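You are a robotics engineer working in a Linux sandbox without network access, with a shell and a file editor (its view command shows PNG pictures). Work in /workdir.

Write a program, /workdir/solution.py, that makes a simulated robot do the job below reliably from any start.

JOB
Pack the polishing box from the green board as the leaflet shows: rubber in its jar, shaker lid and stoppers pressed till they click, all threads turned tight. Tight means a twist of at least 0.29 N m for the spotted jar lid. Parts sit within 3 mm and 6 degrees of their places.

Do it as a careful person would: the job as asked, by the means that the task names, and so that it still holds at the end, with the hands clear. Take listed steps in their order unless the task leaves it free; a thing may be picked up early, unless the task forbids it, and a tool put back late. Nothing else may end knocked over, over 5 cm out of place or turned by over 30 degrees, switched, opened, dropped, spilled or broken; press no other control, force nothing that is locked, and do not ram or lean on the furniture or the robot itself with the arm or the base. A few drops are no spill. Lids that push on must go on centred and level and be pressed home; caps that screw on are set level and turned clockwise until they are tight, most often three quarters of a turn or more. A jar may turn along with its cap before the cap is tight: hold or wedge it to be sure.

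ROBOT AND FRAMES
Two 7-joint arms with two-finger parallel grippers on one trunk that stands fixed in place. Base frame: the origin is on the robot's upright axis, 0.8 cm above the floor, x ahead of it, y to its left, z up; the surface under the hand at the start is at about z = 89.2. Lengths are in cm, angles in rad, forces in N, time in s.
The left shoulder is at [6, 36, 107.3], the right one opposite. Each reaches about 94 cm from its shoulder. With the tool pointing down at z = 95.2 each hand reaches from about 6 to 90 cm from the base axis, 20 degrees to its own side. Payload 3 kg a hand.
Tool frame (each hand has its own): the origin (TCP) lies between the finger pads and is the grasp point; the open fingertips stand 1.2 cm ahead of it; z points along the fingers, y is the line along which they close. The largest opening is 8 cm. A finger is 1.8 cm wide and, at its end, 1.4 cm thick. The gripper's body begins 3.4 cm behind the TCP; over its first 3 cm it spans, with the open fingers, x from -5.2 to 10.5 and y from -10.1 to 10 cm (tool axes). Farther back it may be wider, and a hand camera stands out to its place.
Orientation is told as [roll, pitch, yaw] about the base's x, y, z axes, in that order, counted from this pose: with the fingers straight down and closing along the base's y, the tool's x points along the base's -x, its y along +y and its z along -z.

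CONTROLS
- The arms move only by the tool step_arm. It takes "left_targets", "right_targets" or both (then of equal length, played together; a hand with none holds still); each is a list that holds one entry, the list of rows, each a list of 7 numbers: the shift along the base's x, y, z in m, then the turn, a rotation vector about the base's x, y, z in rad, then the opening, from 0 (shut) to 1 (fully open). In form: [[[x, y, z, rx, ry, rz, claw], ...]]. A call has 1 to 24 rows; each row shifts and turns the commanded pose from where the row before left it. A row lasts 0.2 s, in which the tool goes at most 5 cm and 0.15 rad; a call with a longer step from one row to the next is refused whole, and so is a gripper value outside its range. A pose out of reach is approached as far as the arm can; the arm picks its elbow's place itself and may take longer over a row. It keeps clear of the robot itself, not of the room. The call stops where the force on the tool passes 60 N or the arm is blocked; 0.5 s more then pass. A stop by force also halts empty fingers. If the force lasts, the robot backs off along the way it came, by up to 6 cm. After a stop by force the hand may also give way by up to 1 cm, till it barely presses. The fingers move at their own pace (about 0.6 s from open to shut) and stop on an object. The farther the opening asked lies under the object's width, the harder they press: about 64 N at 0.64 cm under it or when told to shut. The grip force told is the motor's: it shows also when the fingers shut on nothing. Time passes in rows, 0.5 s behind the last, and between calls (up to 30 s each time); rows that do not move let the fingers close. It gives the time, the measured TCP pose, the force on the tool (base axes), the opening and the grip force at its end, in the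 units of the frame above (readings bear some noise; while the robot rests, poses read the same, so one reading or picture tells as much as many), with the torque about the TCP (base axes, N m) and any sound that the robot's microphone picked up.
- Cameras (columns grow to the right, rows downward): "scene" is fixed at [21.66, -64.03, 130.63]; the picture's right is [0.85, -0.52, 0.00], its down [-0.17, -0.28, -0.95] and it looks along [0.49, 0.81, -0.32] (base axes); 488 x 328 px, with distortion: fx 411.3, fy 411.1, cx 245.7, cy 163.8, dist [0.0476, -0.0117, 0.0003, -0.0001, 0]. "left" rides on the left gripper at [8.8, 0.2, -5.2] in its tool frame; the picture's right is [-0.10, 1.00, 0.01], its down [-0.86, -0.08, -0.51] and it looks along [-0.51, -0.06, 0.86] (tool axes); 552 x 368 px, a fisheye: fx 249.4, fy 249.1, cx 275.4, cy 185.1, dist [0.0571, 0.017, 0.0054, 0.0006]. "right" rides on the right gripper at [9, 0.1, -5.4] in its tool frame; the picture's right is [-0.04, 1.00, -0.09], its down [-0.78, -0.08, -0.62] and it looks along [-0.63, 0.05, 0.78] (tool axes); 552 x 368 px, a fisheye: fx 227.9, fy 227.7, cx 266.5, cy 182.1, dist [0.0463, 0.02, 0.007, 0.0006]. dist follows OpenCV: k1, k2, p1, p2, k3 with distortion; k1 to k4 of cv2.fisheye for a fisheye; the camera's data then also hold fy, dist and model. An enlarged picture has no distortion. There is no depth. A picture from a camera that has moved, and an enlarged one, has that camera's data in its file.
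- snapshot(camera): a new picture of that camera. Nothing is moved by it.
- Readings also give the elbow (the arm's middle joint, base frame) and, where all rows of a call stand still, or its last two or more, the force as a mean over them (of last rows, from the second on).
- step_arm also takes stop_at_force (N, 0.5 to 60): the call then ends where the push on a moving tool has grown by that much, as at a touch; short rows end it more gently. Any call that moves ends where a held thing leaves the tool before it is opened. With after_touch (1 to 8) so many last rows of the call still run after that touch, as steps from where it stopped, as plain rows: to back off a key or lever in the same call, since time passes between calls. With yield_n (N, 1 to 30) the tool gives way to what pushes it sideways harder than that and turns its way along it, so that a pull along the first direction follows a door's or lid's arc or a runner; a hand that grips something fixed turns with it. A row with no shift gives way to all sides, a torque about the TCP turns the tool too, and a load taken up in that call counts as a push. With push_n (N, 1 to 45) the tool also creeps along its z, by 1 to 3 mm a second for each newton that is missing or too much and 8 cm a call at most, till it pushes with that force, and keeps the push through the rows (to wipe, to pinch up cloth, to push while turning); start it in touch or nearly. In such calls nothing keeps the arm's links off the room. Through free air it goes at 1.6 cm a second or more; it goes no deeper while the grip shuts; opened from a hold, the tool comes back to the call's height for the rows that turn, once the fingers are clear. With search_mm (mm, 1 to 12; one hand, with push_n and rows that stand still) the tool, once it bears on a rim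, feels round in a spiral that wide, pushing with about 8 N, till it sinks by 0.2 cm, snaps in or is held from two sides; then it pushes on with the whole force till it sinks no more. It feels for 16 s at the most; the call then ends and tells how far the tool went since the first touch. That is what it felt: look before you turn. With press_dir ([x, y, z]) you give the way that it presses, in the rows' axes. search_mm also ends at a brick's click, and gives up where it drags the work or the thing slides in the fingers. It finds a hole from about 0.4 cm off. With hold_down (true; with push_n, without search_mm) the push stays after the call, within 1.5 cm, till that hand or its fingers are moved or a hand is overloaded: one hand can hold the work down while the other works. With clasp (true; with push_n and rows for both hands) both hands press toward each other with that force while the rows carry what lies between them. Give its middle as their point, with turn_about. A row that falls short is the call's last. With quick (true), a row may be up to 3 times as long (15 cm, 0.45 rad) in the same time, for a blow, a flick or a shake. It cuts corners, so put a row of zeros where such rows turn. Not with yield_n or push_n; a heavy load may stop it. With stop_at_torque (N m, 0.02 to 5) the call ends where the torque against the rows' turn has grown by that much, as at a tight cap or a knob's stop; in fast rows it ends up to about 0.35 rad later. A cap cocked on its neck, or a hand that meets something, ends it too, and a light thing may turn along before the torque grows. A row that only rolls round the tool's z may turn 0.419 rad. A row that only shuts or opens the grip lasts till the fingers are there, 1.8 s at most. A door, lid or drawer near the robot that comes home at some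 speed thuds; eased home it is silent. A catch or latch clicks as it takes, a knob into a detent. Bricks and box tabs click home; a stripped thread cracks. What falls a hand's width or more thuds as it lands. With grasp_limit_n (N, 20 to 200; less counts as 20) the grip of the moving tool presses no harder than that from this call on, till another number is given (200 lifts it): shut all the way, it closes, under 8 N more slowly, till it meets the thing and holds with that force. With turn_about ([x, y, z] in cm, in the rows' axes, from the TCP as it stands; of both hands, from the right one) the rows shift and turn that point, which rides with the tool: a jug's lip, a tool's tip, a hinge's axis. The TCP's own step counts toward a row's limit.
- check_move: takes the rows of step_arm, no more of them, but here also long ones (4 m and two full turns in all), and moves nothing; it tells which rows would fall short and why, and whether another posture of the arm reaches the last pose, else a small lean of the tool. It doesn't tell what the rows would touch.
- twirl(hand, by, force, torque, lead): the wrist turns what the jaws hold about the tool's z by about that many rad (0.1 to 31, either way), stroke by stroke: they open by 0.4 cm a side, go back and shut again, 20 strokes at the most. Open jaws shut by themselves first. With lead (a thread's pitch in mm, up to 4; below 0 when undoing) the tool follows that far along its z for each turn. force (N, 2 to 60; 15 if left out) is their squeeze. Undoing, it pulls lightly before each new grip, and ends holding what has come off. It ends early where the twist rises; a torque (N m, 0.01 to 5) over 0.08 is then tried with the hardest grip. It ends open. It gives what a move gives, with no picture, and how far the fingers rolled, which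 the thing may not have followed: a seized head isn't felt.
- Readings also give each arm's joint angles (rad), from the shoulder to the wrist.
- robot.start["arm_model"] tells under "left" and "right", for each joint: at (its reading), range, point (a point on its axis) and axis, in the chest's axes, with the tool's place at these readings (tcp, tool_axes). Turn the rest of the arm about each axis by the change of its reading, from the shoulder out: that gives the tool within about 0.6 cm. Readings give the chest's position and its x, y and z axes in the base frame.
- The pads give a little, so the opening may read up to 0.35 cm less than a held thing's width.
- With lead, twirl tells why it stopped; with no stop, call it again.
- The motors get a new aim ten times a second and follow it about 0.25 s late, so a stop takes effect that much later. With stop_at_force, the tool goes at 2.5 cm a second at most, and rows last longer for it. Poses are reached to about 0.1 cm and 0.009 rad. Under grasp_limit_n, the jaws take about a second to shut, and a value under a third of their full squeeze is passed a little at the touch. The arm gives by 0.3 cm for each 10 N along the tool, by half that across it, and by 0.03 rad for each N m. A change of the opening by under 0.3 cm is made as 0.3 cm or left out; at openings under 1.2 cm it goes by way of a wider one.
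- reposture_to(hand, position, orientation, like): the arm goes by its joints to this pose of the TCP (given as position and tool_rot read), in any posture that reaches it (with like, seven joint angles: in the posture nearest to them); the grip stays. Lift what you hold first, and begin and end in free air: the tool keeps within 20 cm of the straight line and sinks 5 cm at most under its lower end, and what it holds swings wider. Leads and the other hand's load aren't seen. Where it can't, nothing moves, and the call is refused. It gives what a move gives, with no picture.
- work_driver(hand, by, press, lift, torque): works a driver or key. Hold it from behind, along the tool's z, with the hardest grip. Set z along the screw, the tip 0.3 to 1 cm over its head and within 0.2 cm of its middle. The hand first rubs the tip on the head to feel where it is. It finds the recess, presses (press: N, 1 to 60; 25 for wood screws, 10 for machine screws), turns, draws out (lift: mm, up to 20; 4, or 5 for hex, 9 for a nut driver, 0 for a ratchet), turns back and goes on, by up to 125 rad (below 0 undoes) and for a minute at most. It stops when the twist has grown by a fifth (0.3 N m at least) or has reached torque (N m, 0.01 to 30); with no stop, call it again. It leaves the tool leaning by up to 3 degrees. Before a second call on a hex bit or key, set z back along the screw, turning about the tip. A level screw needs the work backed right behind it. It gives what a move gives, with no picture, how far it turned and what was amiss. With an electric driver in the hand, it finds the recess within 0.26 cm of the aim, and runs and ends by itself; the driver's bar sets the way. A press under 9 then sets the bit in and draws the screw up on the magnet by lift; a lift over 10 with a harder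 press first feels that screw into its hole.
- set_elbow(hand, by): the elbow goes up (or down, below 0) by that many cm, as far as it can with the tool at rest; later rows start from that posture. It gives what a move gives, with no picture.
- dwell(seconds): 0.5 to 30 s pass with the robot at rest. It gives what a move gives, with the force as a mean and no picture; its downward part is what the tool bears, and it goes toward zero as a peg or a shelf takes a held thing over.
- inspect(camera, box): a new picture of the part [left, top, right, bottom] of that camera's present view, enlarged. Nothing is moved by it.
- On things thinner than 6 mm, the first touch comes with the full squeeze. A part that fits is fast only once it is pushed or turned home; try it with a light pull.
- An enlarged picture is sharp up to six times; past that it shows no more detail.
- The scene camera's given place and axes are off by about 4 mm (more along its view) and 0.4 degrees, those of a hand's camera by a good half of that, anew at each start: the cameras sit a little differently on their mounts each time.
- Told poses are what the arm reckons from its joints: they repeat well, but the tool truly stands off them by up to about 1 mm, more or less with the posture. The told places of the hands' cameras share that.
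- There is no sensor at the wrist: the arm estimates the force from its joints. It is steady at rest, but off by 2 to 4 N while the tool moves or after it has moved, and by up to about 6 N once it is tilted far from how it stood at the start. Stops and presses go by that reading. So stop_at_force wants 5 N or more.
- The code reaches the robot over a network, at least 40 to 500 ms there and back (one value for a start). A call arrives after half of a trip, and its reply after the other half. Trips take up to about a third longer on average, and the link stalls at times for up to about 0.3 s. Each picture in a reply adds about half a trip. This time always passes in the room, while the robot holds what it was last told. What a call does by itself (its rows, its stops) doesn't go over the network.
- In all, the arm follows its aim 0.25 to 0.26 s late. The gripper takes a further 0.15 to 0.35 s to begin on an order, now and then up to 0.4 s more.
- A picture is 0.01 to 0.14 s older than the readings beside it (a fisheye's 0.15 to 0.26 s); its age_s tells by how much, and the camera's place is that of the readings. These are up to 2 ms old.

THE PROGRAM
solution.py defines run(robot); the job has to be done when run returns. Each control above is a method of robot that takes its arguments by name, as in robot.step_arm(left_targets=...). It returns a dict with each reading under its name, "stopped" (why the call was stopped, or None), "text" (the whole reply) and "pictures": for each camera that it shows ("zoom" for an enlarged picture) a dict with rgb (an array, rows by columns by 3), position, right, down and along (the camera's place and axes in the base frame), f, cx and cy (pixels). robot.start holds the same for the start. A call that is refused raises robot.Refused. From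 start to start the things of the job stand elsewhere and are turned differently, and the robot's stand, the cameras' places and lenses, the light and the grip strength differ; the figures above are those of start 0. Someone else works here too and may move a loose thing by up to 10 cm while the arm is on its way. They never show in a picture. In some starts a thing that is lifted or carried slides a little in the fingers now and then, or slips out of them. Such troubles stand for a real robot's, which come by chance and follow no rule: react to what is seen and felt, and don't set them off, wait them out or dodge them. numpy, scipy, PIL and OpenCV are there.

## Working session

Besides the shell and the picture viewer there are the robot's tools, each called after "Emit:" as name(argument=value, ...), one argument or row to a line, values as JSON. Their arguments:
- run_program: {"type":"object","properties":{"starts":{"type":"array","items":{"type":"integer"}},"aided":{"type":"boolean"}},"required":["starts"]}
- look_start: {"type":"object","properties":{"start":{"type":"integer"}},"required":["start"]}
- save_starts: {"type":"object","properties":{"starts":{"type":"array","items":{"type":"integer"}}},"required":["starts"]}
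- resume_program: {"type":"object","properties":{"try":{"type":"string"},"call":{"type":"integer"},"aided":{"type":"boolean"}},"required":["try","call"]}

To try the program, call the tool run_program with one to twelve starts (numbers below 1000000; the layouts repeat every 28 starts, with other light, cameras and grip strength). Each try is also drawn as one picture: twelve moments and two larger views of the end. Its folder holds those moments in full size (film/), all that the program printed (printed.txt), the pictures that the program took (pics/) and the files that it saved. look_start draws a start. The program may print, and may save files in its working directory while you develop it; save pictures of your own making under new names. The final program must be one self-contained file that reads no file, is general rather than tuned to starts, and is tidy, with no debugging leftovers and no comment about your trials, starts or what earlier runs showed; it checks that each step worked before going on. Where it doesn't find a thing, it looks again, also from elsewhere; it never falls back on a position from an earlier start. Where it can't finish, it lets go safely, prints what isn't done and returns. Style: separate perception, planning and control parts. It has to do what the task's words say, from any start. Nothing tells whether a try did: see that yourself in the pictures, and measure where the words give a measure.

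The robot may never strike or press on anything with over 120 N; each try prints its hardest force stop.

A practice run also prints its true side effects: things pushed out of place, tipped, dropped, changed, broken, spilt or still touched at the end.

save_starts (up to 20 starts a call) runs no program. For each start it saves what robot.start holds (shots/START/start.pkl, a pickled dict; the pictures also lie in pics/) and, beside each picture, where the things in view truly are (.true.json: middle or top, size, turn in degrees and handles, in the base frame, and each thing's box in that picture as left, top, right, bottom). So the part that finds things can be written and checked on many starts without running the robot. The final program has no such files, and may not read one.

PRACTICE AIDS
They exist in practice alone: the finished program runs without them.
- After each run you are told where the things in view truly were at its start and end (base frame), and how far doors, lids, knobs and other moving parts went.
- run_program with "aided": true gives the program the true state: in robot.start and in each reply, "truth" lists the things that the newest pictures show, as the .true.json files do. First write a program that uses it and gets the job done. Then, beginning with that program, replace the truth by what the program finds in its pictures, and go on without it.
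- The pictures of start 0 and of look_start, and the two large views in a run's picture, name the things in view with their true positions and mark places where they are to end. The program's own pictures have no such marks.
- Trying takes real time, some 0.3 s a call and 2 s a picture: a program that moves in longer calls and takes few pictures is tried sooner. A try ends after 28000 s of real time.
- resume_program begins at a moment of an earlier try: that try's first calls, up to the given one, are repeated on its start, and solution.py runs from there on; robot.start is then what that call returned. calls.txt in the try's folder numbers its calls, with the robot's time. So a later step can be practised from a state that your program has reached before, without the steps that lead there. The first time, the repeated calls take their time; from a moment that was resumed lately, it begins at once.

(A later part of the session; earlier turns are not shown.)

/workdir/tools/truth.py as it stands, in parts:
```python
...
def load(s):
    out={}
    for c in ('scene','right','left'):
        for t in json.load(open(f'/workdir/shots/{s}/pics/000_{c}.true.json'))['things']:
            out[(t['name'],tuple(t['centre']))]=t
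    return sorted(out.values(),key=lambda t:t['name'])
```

View /workdir/pics/b.png

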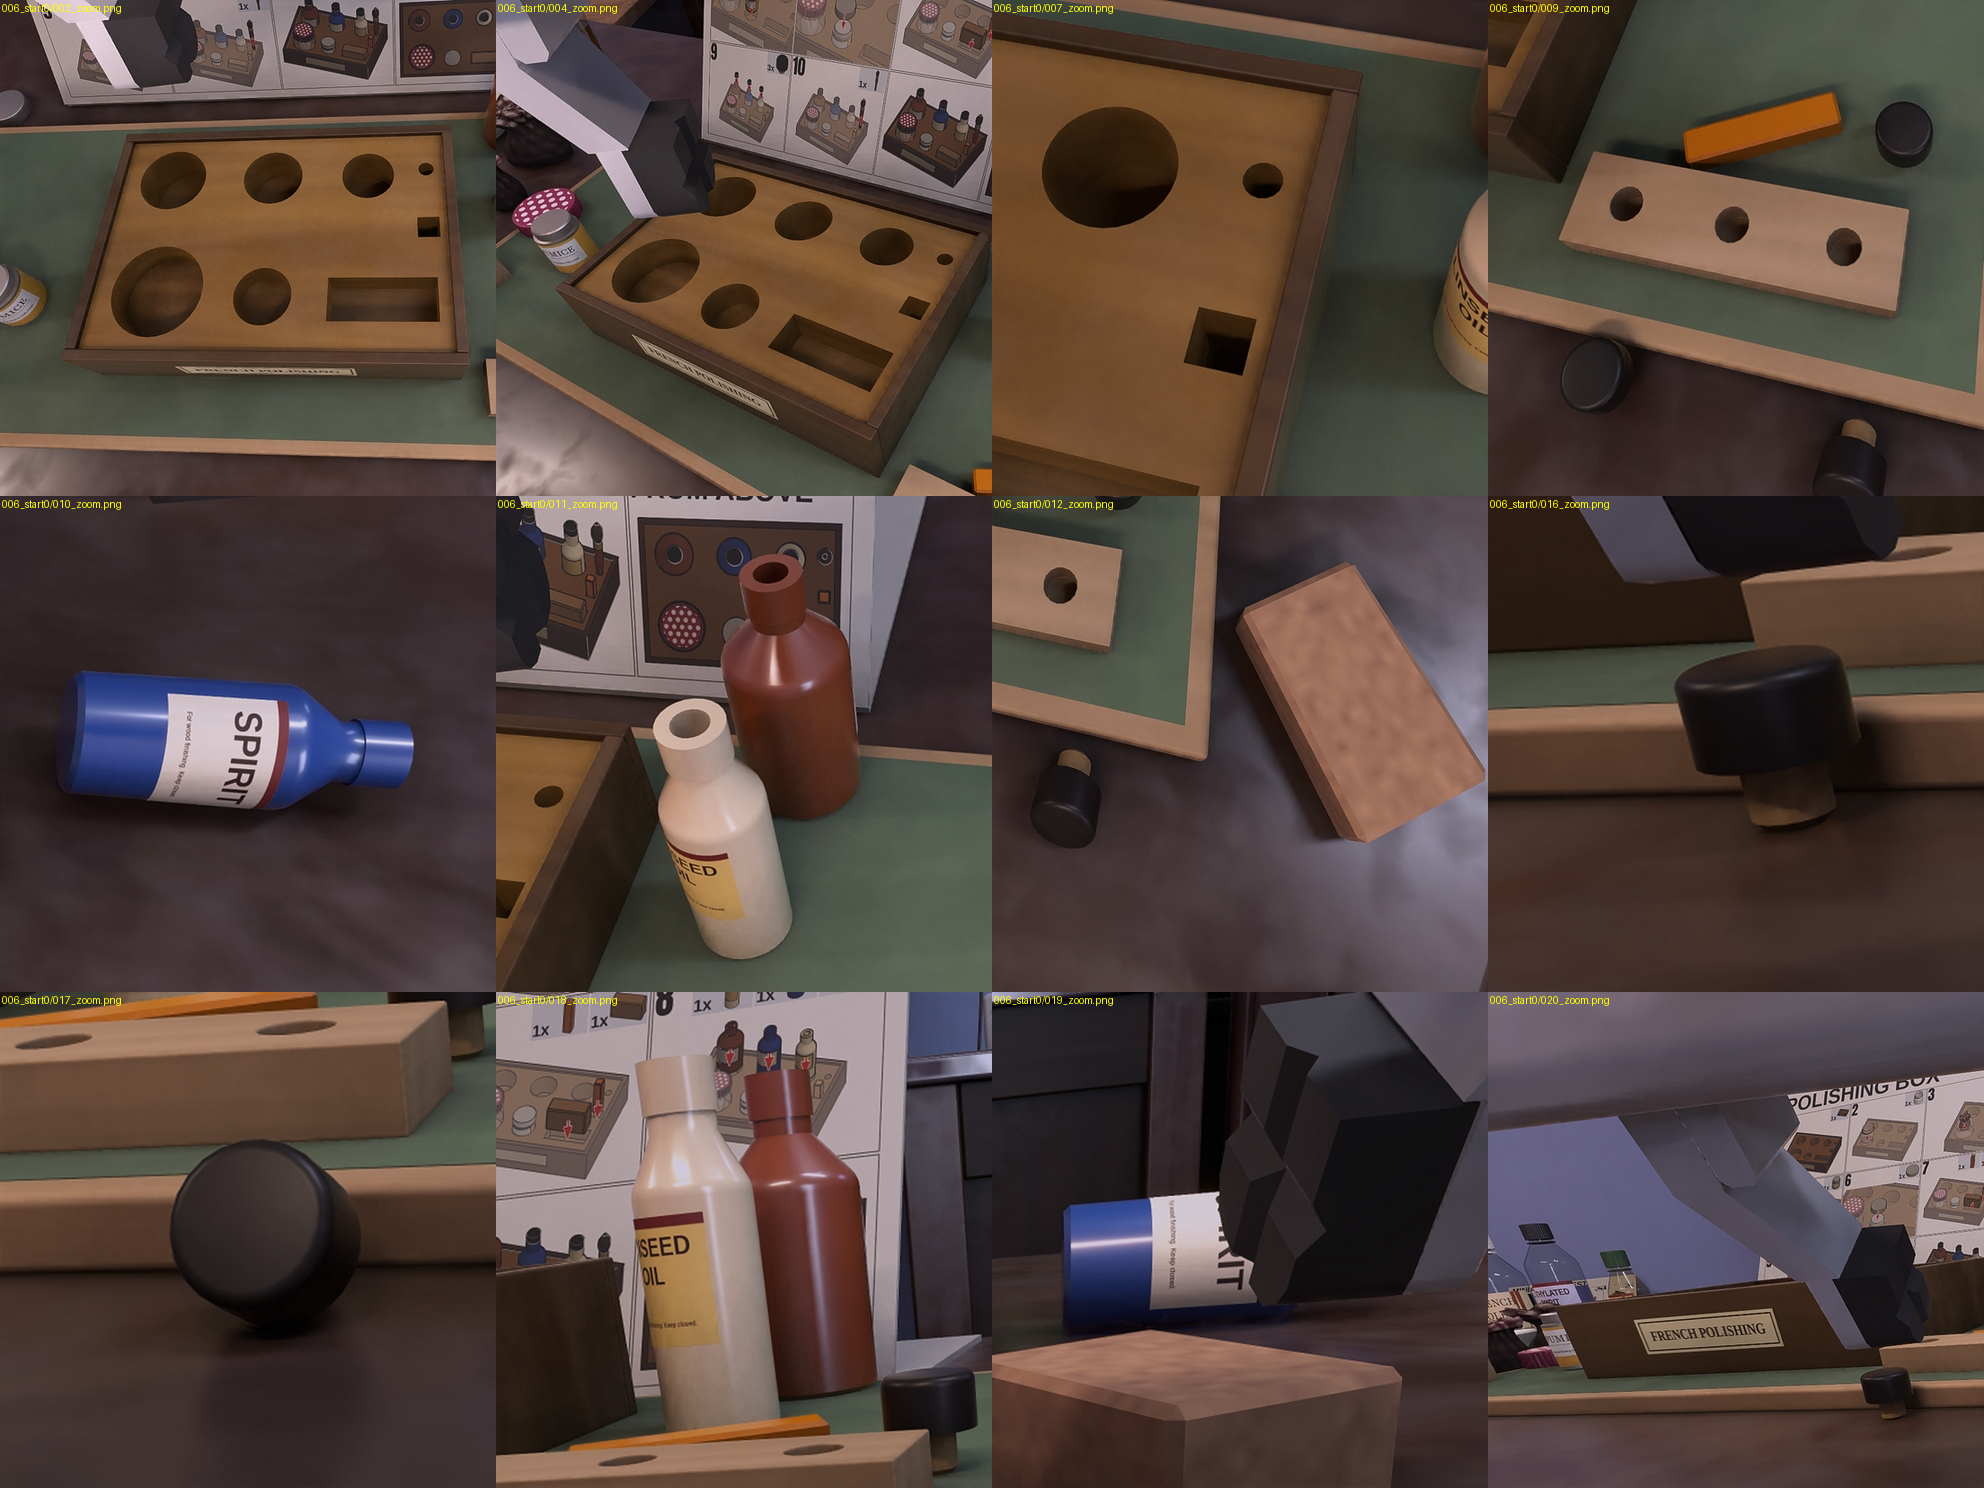

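View /workdir/pics/a.png

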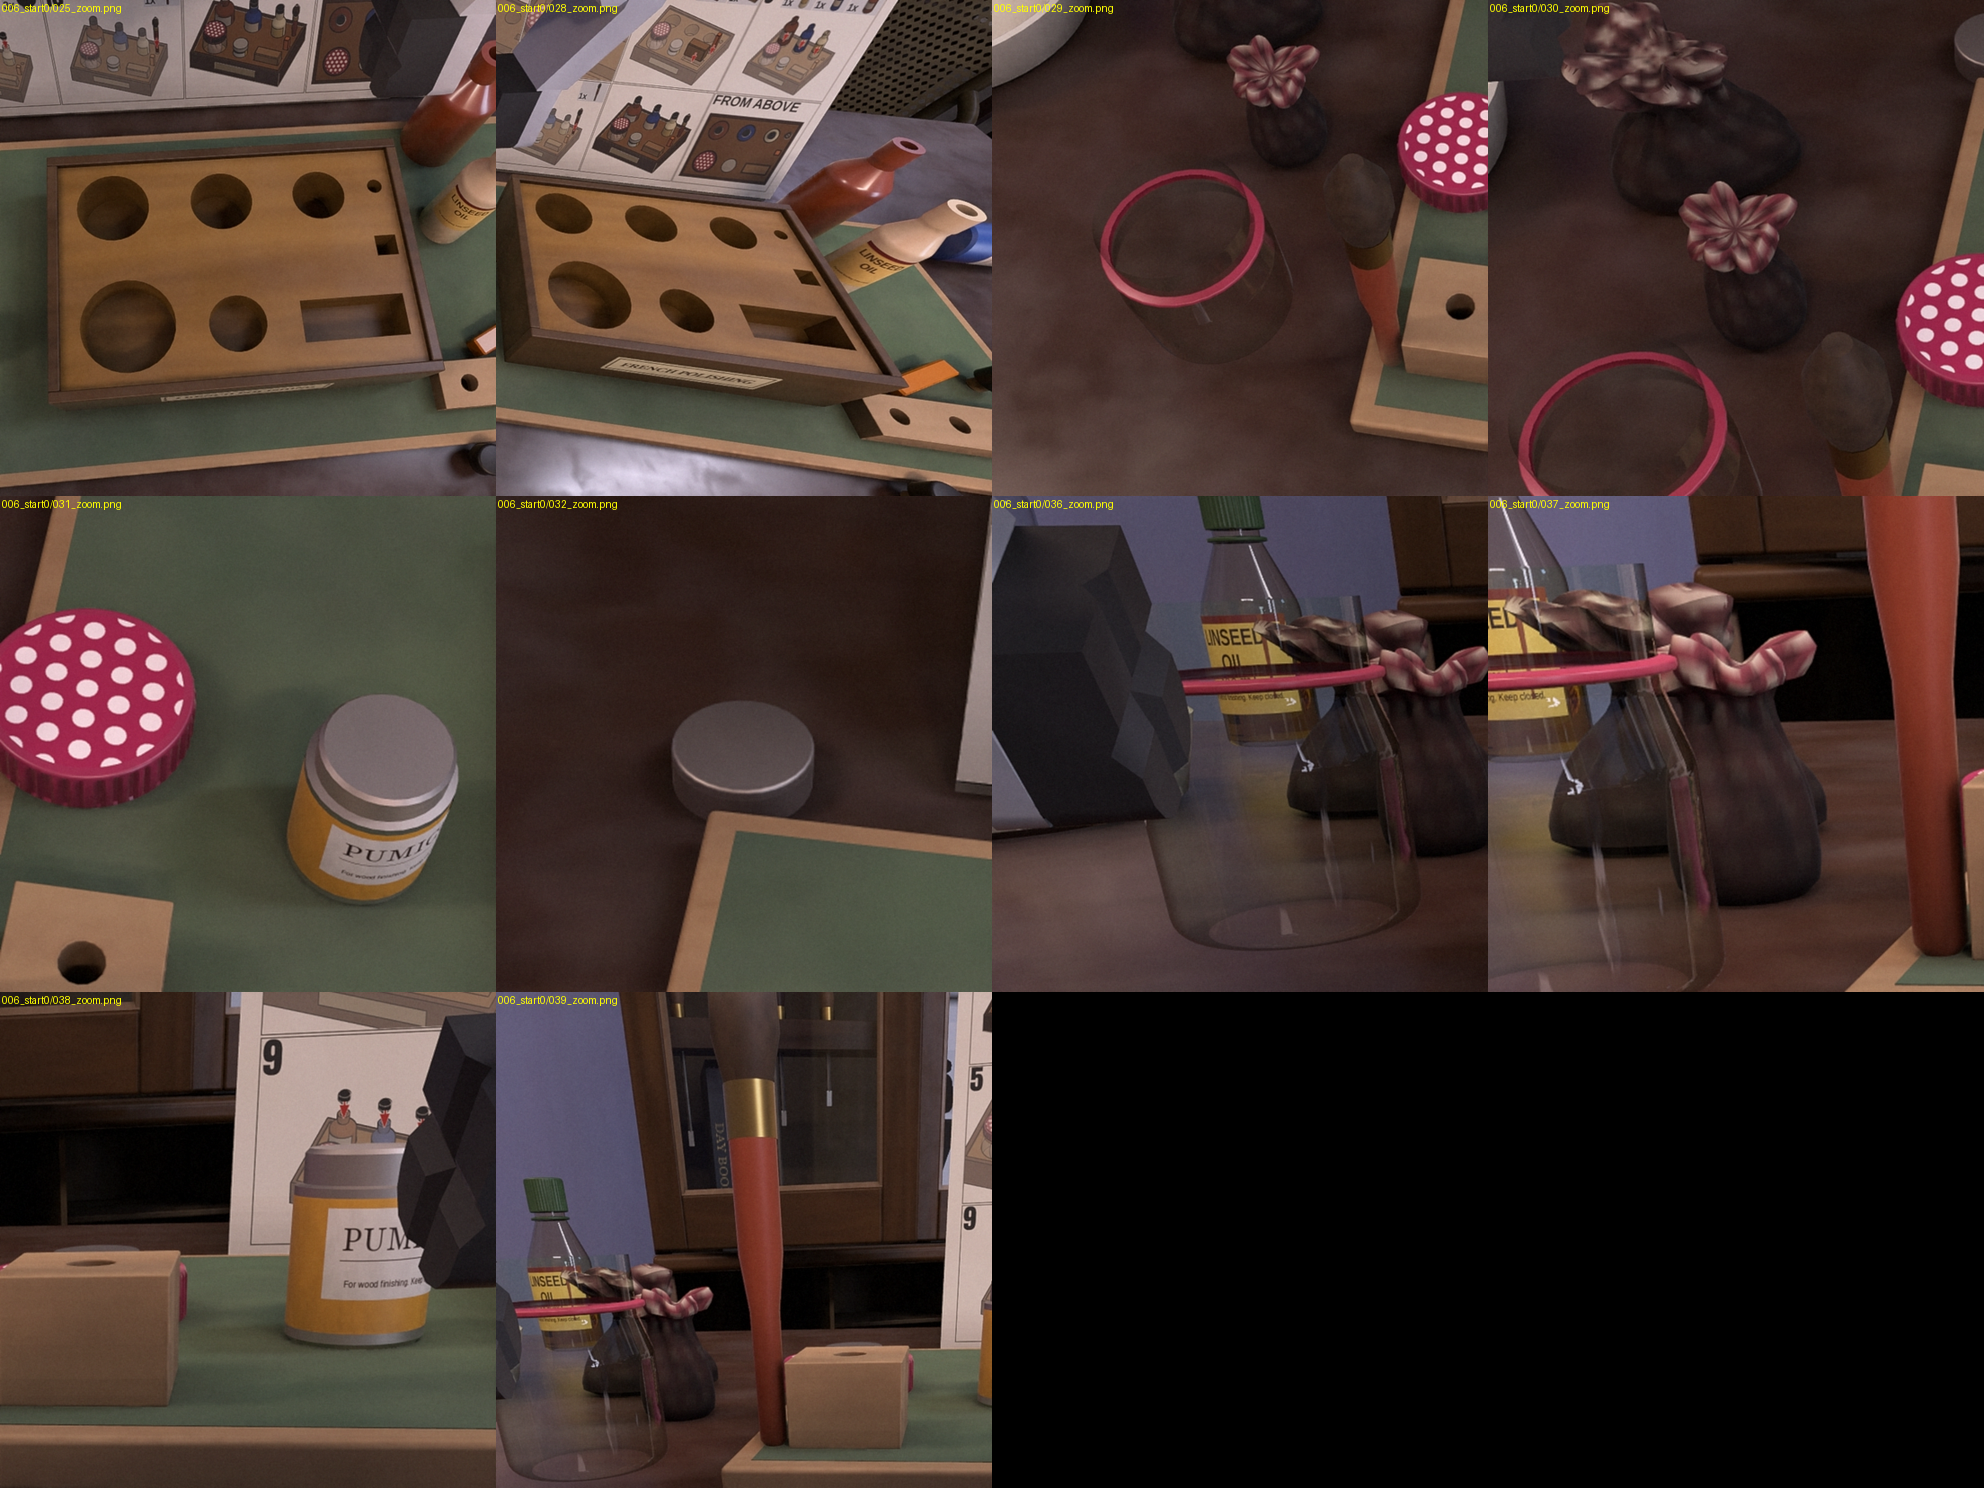

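```bash
cd /workdir; mkdir -p src; cat > src/00_head.py <<'E'
"""Packs the polishing box in the order that its leaflet shows.

The file has five parts: geometry, the shapes of the kit, perception, planning and control.
Lengths are in cm, angles in rad, forces in N.
"""
import itertools
import re
from dataclasses import dataclass, field

import cv2
import numpy as np
from scipy import ndimage
from scipy.spatial.transform import Rotation

E
cat > src/10_geometry.py <<'E'

# ======================================================================================
# Geometry
# ======================================================================================

X, Y, Z = np.eye(3)


def norm(v):
    return np.linalg.norm(v, axis=-1)


def unit(v):
    v = np.asarray(v, float)
    return v / np.maximum(norm(v), 1e-9)[..., None]


def turn(rotvec):
    return cv2.Rodrigues(np.asarray(rotvec, float))[0]


def rotvec_of(matrix):
    return Rotation.from_matrix(matrix).as_rotvec()


def wrap(angle):
    return (angle + np.pi) % (2 * np.pi) - np.pi


def heading_of(v):
    return np.arctan2(v[..., 1], v[..., 0])


def level(angle):
    """The horizontal unit vector with this heading."""
    return np.stack([np.cos(angle), np.sin(angle), np.zeros_like(angle, float)], -1)


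def angle_between(a, b):
    return np.arccos(np.clip(np.sum(unit(a) * unit(b), -1), -1, 1))


def shortest_turn(a, b):
    """The smallest rotation that takes direction a to direction b."""
    axis = np.cross(a, b)
    if norm(axis) < 1e-8:
        axis = np.cross(a, X if abs(a[0]) < 0.9 else Y)
    return turn(unit(axis) * angle_between(a, b))


def steps(low, high, spacing):
    """Evenly spread values from low to high, at most spacing apart."""
    return np.linspace(low, high, int(np.ceil(abs(high - low) / spacing - 1e-9)) + 1)


def grid(*axes):
    return np.stack(np.meshgrid(*axes, indexing="ij"), -1).reshape(-1, len(axes)).astype(float)


class Pose:
    """A rigid frame: its origin p and its axes, the columns of R."""

    def __init__(self, p=(0, 0, 0), R=None):
        self.p = np.array(p, float)
        self.R = np.eye(3) if R is None else np.array(R, float)

    def __mul__(self, other):
        return Pose(self.p + self.R @ other.p, self.R @ other.R)

    @property
    def axis(self):
        return self.R[:, 2]

    def inverse(self):
        return Pose(-self.R.T @ self.p, self.R.T)

    def apply(self, points):
        return np.asarray(points) @ self.R.T + self.p

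    def local(self, points):
        return (np.asarray(points) - self.p) @ self.R

    def shifted(self, shift):
        return Pose(self.p + shift, self.R)

    def turned(self, matrix, about=None):
        about = self.p if about is None else about
        return Pose(about + matrix @ (self.p - about), matrix @ self.R)

    def toward(self, other, share):
        return Pose(self.p + share * (other.p - self.p), turn(share * rotvec_of(other.R @ self.R.T)) @ self.R)

E
cat > exp/m1.py <<'E'
exec(open('/workdir/src/00_head.py').read()+open('/workdir/src/10_geometry.py').read())
import pickle
from scipy.optimize import least_squares
S=pickle.load(open('/workdir/runs/006_start0/shots.pkl','rb'))
def cam(p,d=np.zeros(6)): return Pose(p['position'],np.array([p['right'],p['down'],p['along']]).T)*Pose(d[:3],turn(d[3:]))
def proj(p,P,d=np.zeros(6)):
    q=cam(p,d).local(P); return q[...,:2]/q[...,2:]*p['f']+[p['cx'],p['cy']]
B=Pose([68.5,14.6,90.4],turn(Z*np.radians(-104)))
def ortho(p,F,xs,ys,d=np.zeros(6)):
    P=F.apply(np.stack([*np.meshgrid(xs,ys),np.zeros((len(ys),len(xs)))],-1))
    uv=proj(p,P,d).astype(np.float32); return cv2.remap(p['rgb'],uv[...,0],uv[...,1],cv2.INTER_LINEAR)
if __name__=='__main__':
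    xs=np.arange(-13,13,.05); ys=np.arange(9,-9,-.05)
    for i in (0,1,12,13):
        o=ortho(S[i],B*Pose([0,0,4.4]),xs,ys); g=cv2.GaussianBlur(o[...,0].astype(np.float32),(0,0),1)
        m=(g<0.72*cv2.morphologyEx(g,cv2.MORPH_CLOSE,np.ones((1,161)))).astype(np.uint8)
        n,l,st,c=cv2.connectedComponentsWithStats(cv2.morphologyEx(m,cv2.MORPH_OPEN,np.ones((9,9))))
        print(i,[(round(float(-13+(s[0]+s[2]/2)*.05),2),round(float(9-(s[1]+s[3]/2)*.05),2),round(float(s[2]*.05),2),round(float(s[3]*.05),2)) for s in st[1:] if 200<s[4]<15000 and s[2]<160 and s[3]<160])
E
python3 exp/m1.py
```

```text
0 [(-7.47, 4.42, 4.75, 4.75), (-0.17, 4.45, 4.15, 4.1), (6.53, 4.47, 3.55, 3.55), (10.53, 4.92, 0.95, 0.95), (10.55, 0.5, 1.5, 1.5), (-6.85, -3.78, 5.9, 5.95), (0.08, -4.12, 3.65, 3.65), (7.55, -4.3, 6.8, 2.8), (11.93, -4.58, 0.65, 0.85)]
1 [(-10.65, 6.12, 4.7, 5.75), (-7.35, 6.07, 3.7, 1.85), (-0.25, 4.67, 4.1, 4.15), (6.43, 4.67, 3.55, 3.55), (10.43, 5.1, 0.95, 0.9), (-10.95, 1.3, 2.9, 1.1), (10.43, 0.67, 1.45, 1.45), (-12.0, -3.48, 2.0, 7.55), (-6.95, -3.58, 5.8, 5.95), (-0.05, -3.93, 3.6, 3.65), (7.45, -4.12, 6.8, 2.75)]
12 [(-7.7, 4.25, 4.7, 4.7), (-0.47, 4.2, 4.05, 4.1), (6.15, 4.2, 3.5, 3.5), (10.1, 4.6, 0.9, 0.9), (10.12, 0.22, 1.45, 1.45), (-7.1, -3.93, 5.9, 5.85), (-0.25, -4.3, 3.6, 3.6), (7.15, -4.5, 6.7, 2.7), (11.38, -4.98, 0.45, 1.25), (11.4, -6.68, 0.5, 1.85)]
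13 [(12.48, 8.65, 1.05, 0.7), (-7.92, 4.12, 4.65, 4.65), (-0.77, 4.12, 4.05, 4.05), (5.78, 4.07, 3.45, 3.45), (9.7, 4.45, 0.9, 0.9), (9.73, 0.15, 1.45, 1.4), (-7.27, -3.93, 5.85, 5.85), (-0.5, -4.35, 3.6, 3.6), (6.85, -4.55, 6.6, 2.7)]
```

```bash
cd /workdir; cat > src/20_shapes.py <<'E'

# ======================================================================================
# Shapes
# ======================================================================================

class Shape:
    """A solid in its own frame.

    skin, normals and paints sample its surface; outline(eye) gives the points and tangents
    of the edges seen from there; contains(points) tells which points lie inside.
    """

    def hides(self, points, eye):
        """Which of the points this solid hides from the eye."""
        rays = unit(eye - points)
        middle = -np.sum(points * rays, -1)
        half = np.sqrt(np.maximum(self.reach ** 2 - np.sum(points ** 2, -1) + middle ** 2, 0))
        near, far = np.maximum(middle - half, 0.12), np.minimum(middle + half, norm(eye - points))
        depths = near[:, None] + (far - near)[:, None] * np.linspace(0, 1, 32) ** 1.5
        return (far > near) & self.contains(points[:, None] + depths[..., None] * rays[:, None]).any(1)


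class Lathe(Shape):
    """A solid of revolution about z, with its origin at half its height.

    The profile runs from the middle of the foot to the middle of the top. Each row gives a
    radius, a height, the paint of the stretch that ends there, and whether that ring shows
    as a line.
    """

    def __init__(self, profile):
        rz = np.array([row[:2] for row in profile], float)
        self.height, self.radius = rz[:, 1].max(), rz[:, 0].max()
        self.rz = rz = rz - [0, self.height / 2]
        self.reach = norm(rz).max()
        self.lined = np.array([len(row) > 3 for row in profile])
        self.slopes = unit(np.diff(rz, axis=0)[:, ::-1] * [1, -1])
        skin, normals, paints = [], [], []
        for a, b, slope, row in zip(rz, rz[1:], self.slopes, profile[1:]):
            for share in steps(0, 1, 0.16 / norm(b - a))[1:]:
                r, z = a + share * (b - a)
                ring = level(steps(0, 2 * np.pi, 0.16 / max(r, 0.1))[1:])
                skin.append(r * ring + z * Z)
                normals.append(slope[0] * ring + slope[1] * Z)
                paints += [row[2] if share < 1 else ""] * len(ring)
        self.skin, self.normals, self.paints = np.vstack(skin), np.vstack(normals), np.array(paints)
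        section = np.zeros((int(self.height * 50) + 9, int(self.radius * 50) + 5), np.uint8)
        cv2.fillPoly(section, [np.round((rz + [0, self.height / 2]) * 50 + [0, 4]).astype(np.int32)], 1)
        self.section = cv2.erode(section, np.ones((5, 5))).astype(bool)

    def contains(self, points):
        rows, columns = self.section.shape
        r = np.minimum(np.hypot(points[..., 0], points[..., 1]) * 50 + 0.5, columns - 1)
        z = np.clip((points[..., 2] + self.height / 2) * 50 + 4.5, 0, rows - 1)
        return self.section[z.astype(int), r.astype(int)]

    def outline(self, eye, spacing):
        out, toward = np.hypot(eye[0], eye[1]), heading_of(eye)
        swing = self.slopes[:, 0] * out
        bias = self.slopes[:, 1] * eye[2] - np.sum(self.slopes * self.rz[:-1], 1)
        points, tangents = [], []
        for i in range(1, len(self.rz) - 1):
            r, z = self.rz[i]
            angles = steps(0, 2 * np.pi, spacing / r)[1:]
            before, after = (swing[k] * np.cos(angles - toward) + bias[k] > 0 for k in (i - 1, i))
            angles = angles[before | after if self.lined[i] else before ^ after]
            points.append(r * level(angles) + z * Z)
            tangents.append(level(angles + np.pi / 2))
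        for i in np.flatnonzero(abs(bias) < abs(swing)):
            for side in (-1, 1):
                radial = level(toward + side * np.arccos(-bias[i] / swing[i]))
                a, b = (r * radial + z * Z for r, z in self.rz[i:i + 2])
                line, along = line_points(a, b, spacing)
                points.append(line)
                tangents.append(along)
        points, tangents = np.vstack(points), np.vstack(tangents)
        seen = ~self.hides(points, eye)
        return points[seen], tangents[seen]


class Brick(Shape):
    """A cuboid with bevelled edges."""

    def __init__(self, size, bevel=0.0, paint=""):
        self.half, self.bevel = np.array(size) / 2, bevel
        self.height, self.radius, self.reach = size[2], norm(self.half[:2]), norm(self.half)
        skin, normals, paints = [], [], []
        for k, side in itertools.product(range(3), (-1, 1)):
            face = grid(*[[side * h] if i == k else steps(bevel - h, h - bevel, 0.16)
                          for i, h in enumerate(self.half)])
            skin.append(face)
            normals.append(np.tile(side * np.eye(3)[k], (len(face), 1)))
            paints += [paint] * len(face)
        self.skin, self.normals, self.paints = np.vstack(skin), np.vstack(normals), np.array(paints)

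    def contains(self, points):
        return (abs(points) < self.half - self.bevel / 2).all(-1)

    def outline(self, eye, spacing):
        corners = np.vstack([grid(*[(-h, h) for h in self.half - self.bevel * (1 - e)]) for e in np.eye(3)])
        seen = (corners - eye) @ shortest_turn(Z, -eye)
        rim = corners[cv2.convexHull((1000 * seen[:, :2] / seen[:, 2:]).astype(np.float32), returnPoints=False)[:, 0]]
        lines = [line_points(a, b, spacing) for a, b in zip(rim, np.roll(rim, 1, 0))]
        return np.vstack([line for line, _ in lines]), np.vstack([along for _, along in lines])


def line_points(a, b, spacing):
    """Points along a straight edge, and their tangents."""
    a, b = np.asarray(a, float), np.asarray(b, float)
    count = int(norm(b - a) / spacing + 0.5)
    return a + ((np.arange(count) + 0.5) / max(count, 1))[:, None] * (b - a), np.tile(unit(b - a), (count, 1))


def loop_points(centre, size, spacing):
    """Points and tangents round a level circle (one size) or rectangle (two sizes)."""
    if len(size) == 1:
        angles = steps(0, 2 * np.pi, 2 * spacing / size[0])[1:]
        return centre + size[0] / 2 * level(angles), level(angles + np.pi / 2)
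    corners = centre + np.array([[1, 1, 0], [-1, 1, 0], [-1, -1, 0], [1, -1, 0]]) * [size[0] / 2, size[1] / 2, 0]
    lines = [line_points(a, b, spacing) for a, b in zip(corners, np.roll(corners, -1, 0))]
    return np.vstack([line for line, _ in lines]), np.vstack([along for _, along in lines])


def crosses_box(points, eye, low, high):
    """Which of the sight lines from the eye to the points pass through the box."""
    rays = points - eye
    rays = np.where(abs(rays) < 1e-9, 1e-9, rays)
    a, b = (np.asarray(low) - eye) / rays, (np.asarray(high) - eye) / rays
    return np.maximum(np.minimum(a, b).max(-1), 0) < np.minimum(np.maximum(a, b).min(-1), 1)

E
cat > exp/m2.py <<'E'
exec(open('/workdir/exp/m1.py').read().split("if __name__")[0]+open('/workdir/src/20_shapes.py').read())
MIX=np.array([[.4,.4,.2],[1,-1,0],[0,1,-1]],np.float32)*np.array([[1],[1.2],[1.2]],np.float32)
def snap(p,P,T,d,w):
    uv=proj(p,P,d); t=unit(proj(p,P+.01*T,d)-uv); n=t[:,::-1]*[1,-1]
    s=np.arange(-w-2,w+2.1,.5)
    G=(uv[:,None,None]+s[None,:,None,None]*n[:,None,None]+np.array([-2,-1,0,1,2])[None,None,:,None]*t[:,None,None]).astype(np.float32)
    im=cv2.GaussianBlur(p['rgb'].astype(np.float32),(0,0),.7)@MIX.T
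    pr=cv2.remap(im,G.reshape(len(P),-1,2),None,cv2.INTER_LINEAR,borderMode=cv2.BORDER_REPLICATE).reshape(len(P),len(s),5,3).mean(2)
    g=norm(pr[:,4:]-pr[:,:-4])/(pr[...,0].mean(1)[:,None]+12); s=s[2:-2]
    pk=(g[:,1:-1]>=g[:,2:])&(g[:,1:-1]>g[:,:-2])
    v=pk*g[:,1:-1]/(g[:,1:-1]+.12)*np.exp(-.5*(s[1:-1]/(.7*w))**2); k=v.argmax(1)+1; i=np.arange(len(P))
    a,b,c=g[i,k-1],g[i,k],g[i,k+1]; off=s[k]+.25*(a-c)/np.minimum(a-2*b+c,-1e-6)
    ok=(v.max(1)>.15)&(uv>4).all(1)&(uv<548).all(1)
    return uv+off[:,None]*n,n,ok
def draw(p,P,d,name):
    im=cv2.resize(p['rgb'],None,fx=2,fy=2).copy()
    for u in proj(p,P,d): cv2.circle(im,tuple(np.round((u*2+.5)*8).astype(int)),8,(0,255,0),-1,cv2.LINE_AA,3)
    return im[::-1,::-1,::-1]
H=[(-7.4,4.3,4.7),(-.2,4.3,4.1),(6.4,4.3,3.5),(10.4,4.7,.92),(10.4,.3,1.45,1.45),(-6.8,-3.9,5.9),(0,-4.2,3.6),(7.4,-4.4,6.7,2.7)]
if __name__=='__main__':
    def unpack(x):
        Bp=Pose(x[:3],turn(Z*x[3])); D={'right':x[4:10],'left':x[10:16]}; k=16; hs=[]
        for h in H: hs.append(x[k:k+len(h)]); k+=len(h)
        return Bp,D,hs,x[k:]
    def pts(x):
        Bp,D,hs,e=unpack(x); L=[]
        for h,h0 in zip(hs,H):
            P,T=loop_points(np.zeros(3),h0[2:],.2); sc=np.array(h[2:])/h0[2:]
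            L.append((P*[sc[0],sc[-1],0]+[h[0],h[1],e[0]],T))
        P,T=loop_points(np.zeros(3),(56.6,24.6),.7); L.append((P*[1,e[2]/24.6,1]+[0,e[1],0],T))
        return Bp.apply(np.vstack([a for a,b in L])),np.vstack([b for a,b in L])@Bp.R.T
    x=np.r_[68.5,14.6,90.4,np.radians(-104),np.zeros(12),np.concatenate(H),4.4,0.2,24.6]; x0=x.copy()
    sig=np.r_[.03,.03,.03,.01,[.25]*3,[.005]*3,[.25]*3,[.005]*3,np.ones(len(x)-16)]
    for w in (14,14,10,6,4,3,2):
        P,T=pts(x); D=unpack(x)[1]; V=[0,1,2,12,13]
        M=[snap(S[i],P,T,D[S[i]['hand']],w) for i in V]
        def res(x):
            P,T=pts(x); _,D,hs,_=unpack(x)
            return np.concatenate([(((proj(S[i],P,D[S[i]['hand']])-m[0])*m[1]).sum(1))[m[2]] for i,m in zip(V,M)]+[(x-x0)/sig*.3,[(hs[0][1]-hs[2][1])*100]])
        r=least_squares(res,x,loss='cauchy',f_scale=w/5,x_scale=np.minimum(sig,.1),max_nfev=30); x=r.x
        print(w,np.median(abs(r.fun)))
    np.set_printoptions(precision=3,suppress=True)
    Bp,D,hs,e=unpack(x); print(x[:3],np.degrees(x[3]),D,*hs,e,sep='\n')
    pickle.dump((x[:4],D),open('/workdir/exp/cal0.pkl','wb'))
    ims=[]
    for i in (1,12):
        P=np.vstack([pts(x)[0],Bp.apply(loop_points(5*Z,(24.2,16.6),.4)[0]),Bp.apply(loop_points(0*Z,(24.2,16.6),.4)[0]),Bp.apply(loop_points(0.2*Y,(58,26),.4)[0])]+[Bp.apply(loop_points(np.r_[h[:2],1.4],h[2:],.4)[0]) for h in hs])
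        ims.append(draw(S[i],P,D[S[i]['hand']],'')[150:1050])
    cv2.imwrite('/workdir/pics/a.png',np.clip(np.hstack(ims)*1.5,0,255).astype(np.uint8))
E
python3 exp/m2.py
```

```text
14 0.42630520321861054
14 0.3508364016388898
10 0.227929752649081
6 0.12656293667265056
4 0.11142276222026767
3 0.10052581191284193
2 0.09727395012250536
[68.499 14.403 90.291]
-103.9132302897819
{'right': array([ 0.368, -0.048,  0.071, -0.   ,  0.002,  0.003]), 'left': array([ 0.281,  0.024, -0.204, -0.004, -0.004, -0.002])}
[-8.096  4.408  4.754]
[-0.807  4.405  4.152]
[5.872 4.397 3.571]
[9.864 4.794 1.008]
[9.865 0.403 1.431 1.429]
[-7.494 -3.776  5.957]
[-0.607 -4.179  3.66 ]
[ 6.871 -4.381  6.769  2.743]
[ 4.559  0.205 24.339]
```

View /workdir/pics/a.png

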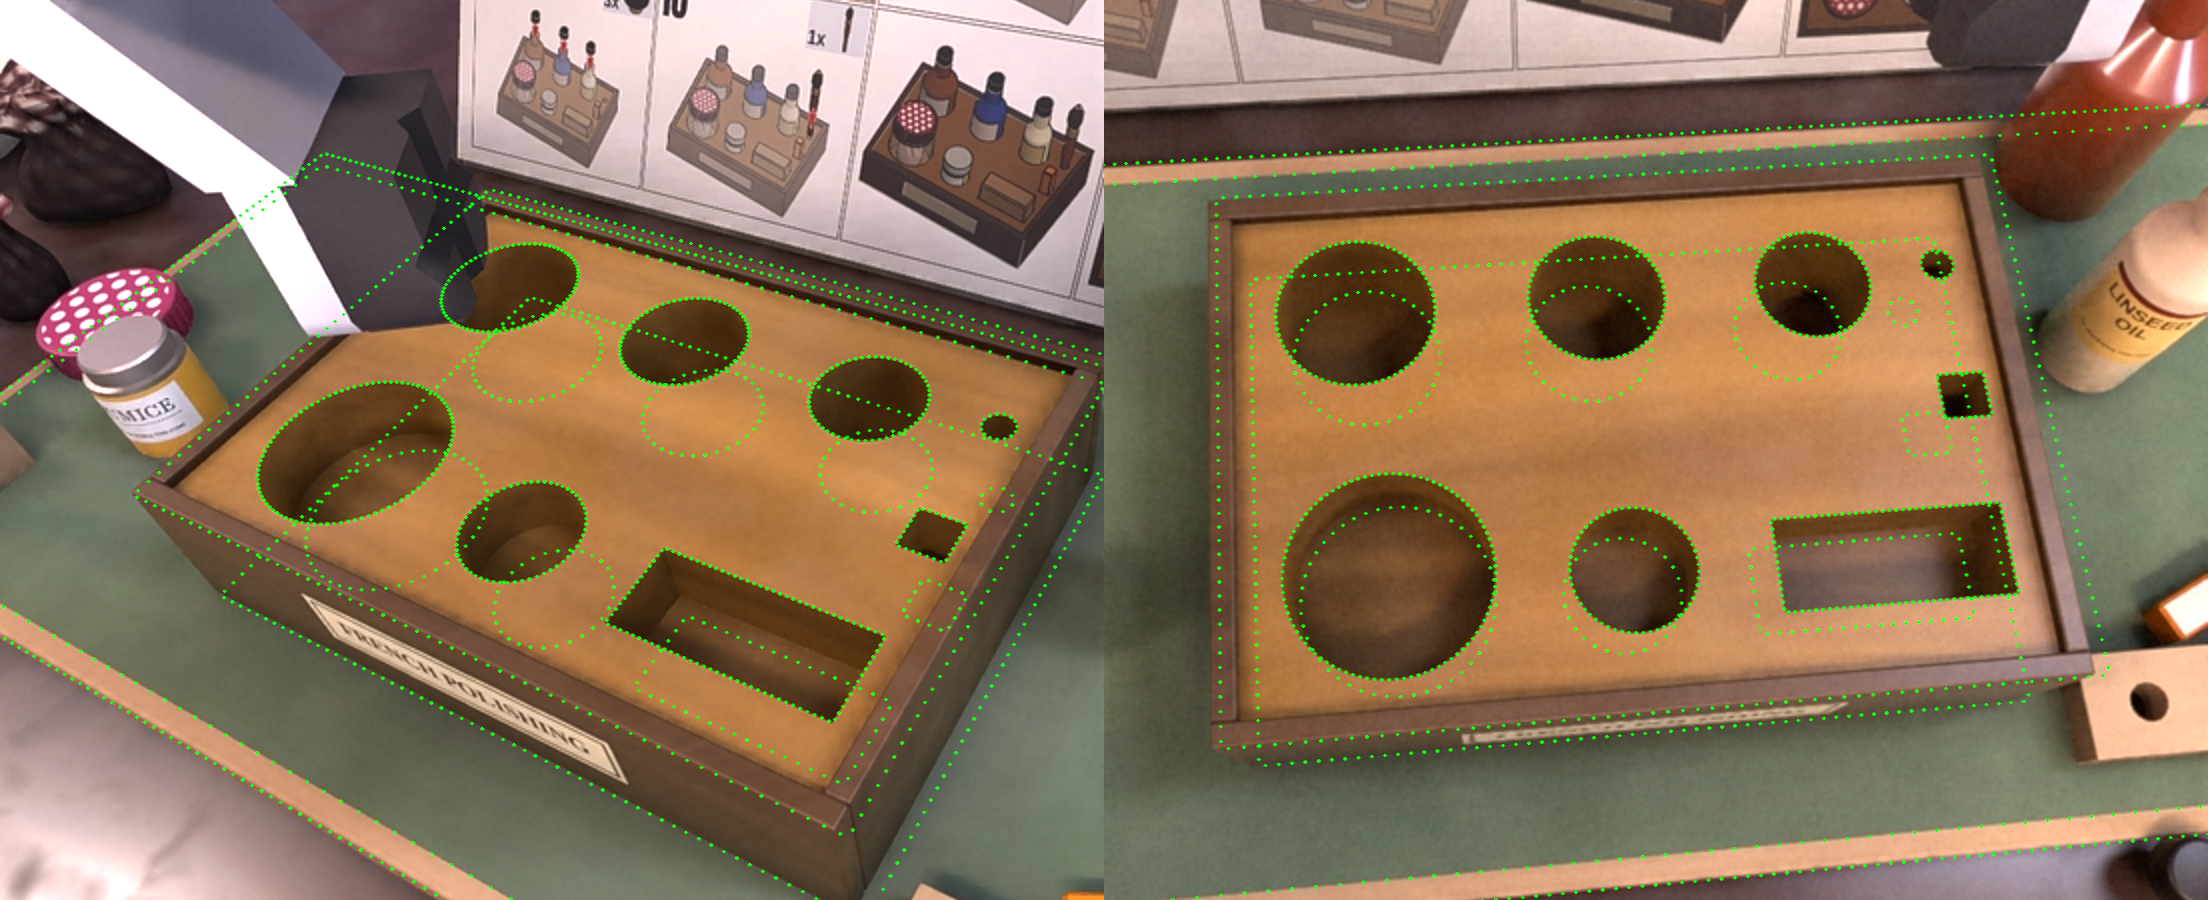

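```bash
cd /workdir; cat > exp/m3.py <<'E'
exec(open('/workdir/exp/m2.py').read().split("if __name__=='__main__':\n")[0])
xb,D=pickle.load(open('/workdir/exp/cal0.pkl','rb'))
def side(i,foot,axis,R,Hh,ppc):
    p=S[i]; d=D[p['hand']]; e=cam(p,d).p-foot; x=unit(np.cross(axis,e)); F=Pose(foot,np.c_[x,axis,np.cross(x,axis)])
    xs=np.arange(-R,R,1/ppc); ys=np.arange(Hh,-.5,-1/ppc); o=ortho(p,F,xs,ys,d)
    o=np.ascontiguousarray((255*(o/255.)**.6).astype(np.uint8)[...,::-1])
    for gx in np.arange(-int(R),R,.5):
        for gy in np.arange(0,Hh,.5):
            c=(int(round((gx+R)*ppc)),int(round((Hh-gy)*ppc))); big=gx%1==0 and gy%1==0
            cv2.circle(o,c,2 if big else 1,(0,255,0),-1)
            if big and gx==0: cv2.putText(o,str(int(gy)),c,0,.4,(0,255,255))
    return np.pad(o,((0,1000-len(o)),(0,4),(0,0)))
A=np.array
a=[side(9,A([67.9,-2.6,90.4]),Z,2.2,10.4,90),side(9,A([74.8,-4.9,90.4]),Z,2.8,10.4,90),side(21,A([65.4,44.1,90.4]),Z,1.4,12.6,75),
 side(18,A([68.9,51,89.2]),Z,3.3,7.4,75),side(19,A([77,48.2,89.2]),Z,2.3,6,75),side(20,A([69.9,34.2,90.4]),Z,2.2,5,90)]
s=side(7,A([51.1,2.3,89.2]),Z,1.4,2.6,120); a[3][620:,:s.shape[1]]=s[:380]
s=side(14,A([65.4,44.1,97.4]),Z,1.4,6,75); a[5][500:,:s.shape[1]]=s[:500]
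cv2.imwrite('/workdir/pics/a.png',np.hstack(a))
E
python3 exp/m3.py
```

```text
(no output)
```

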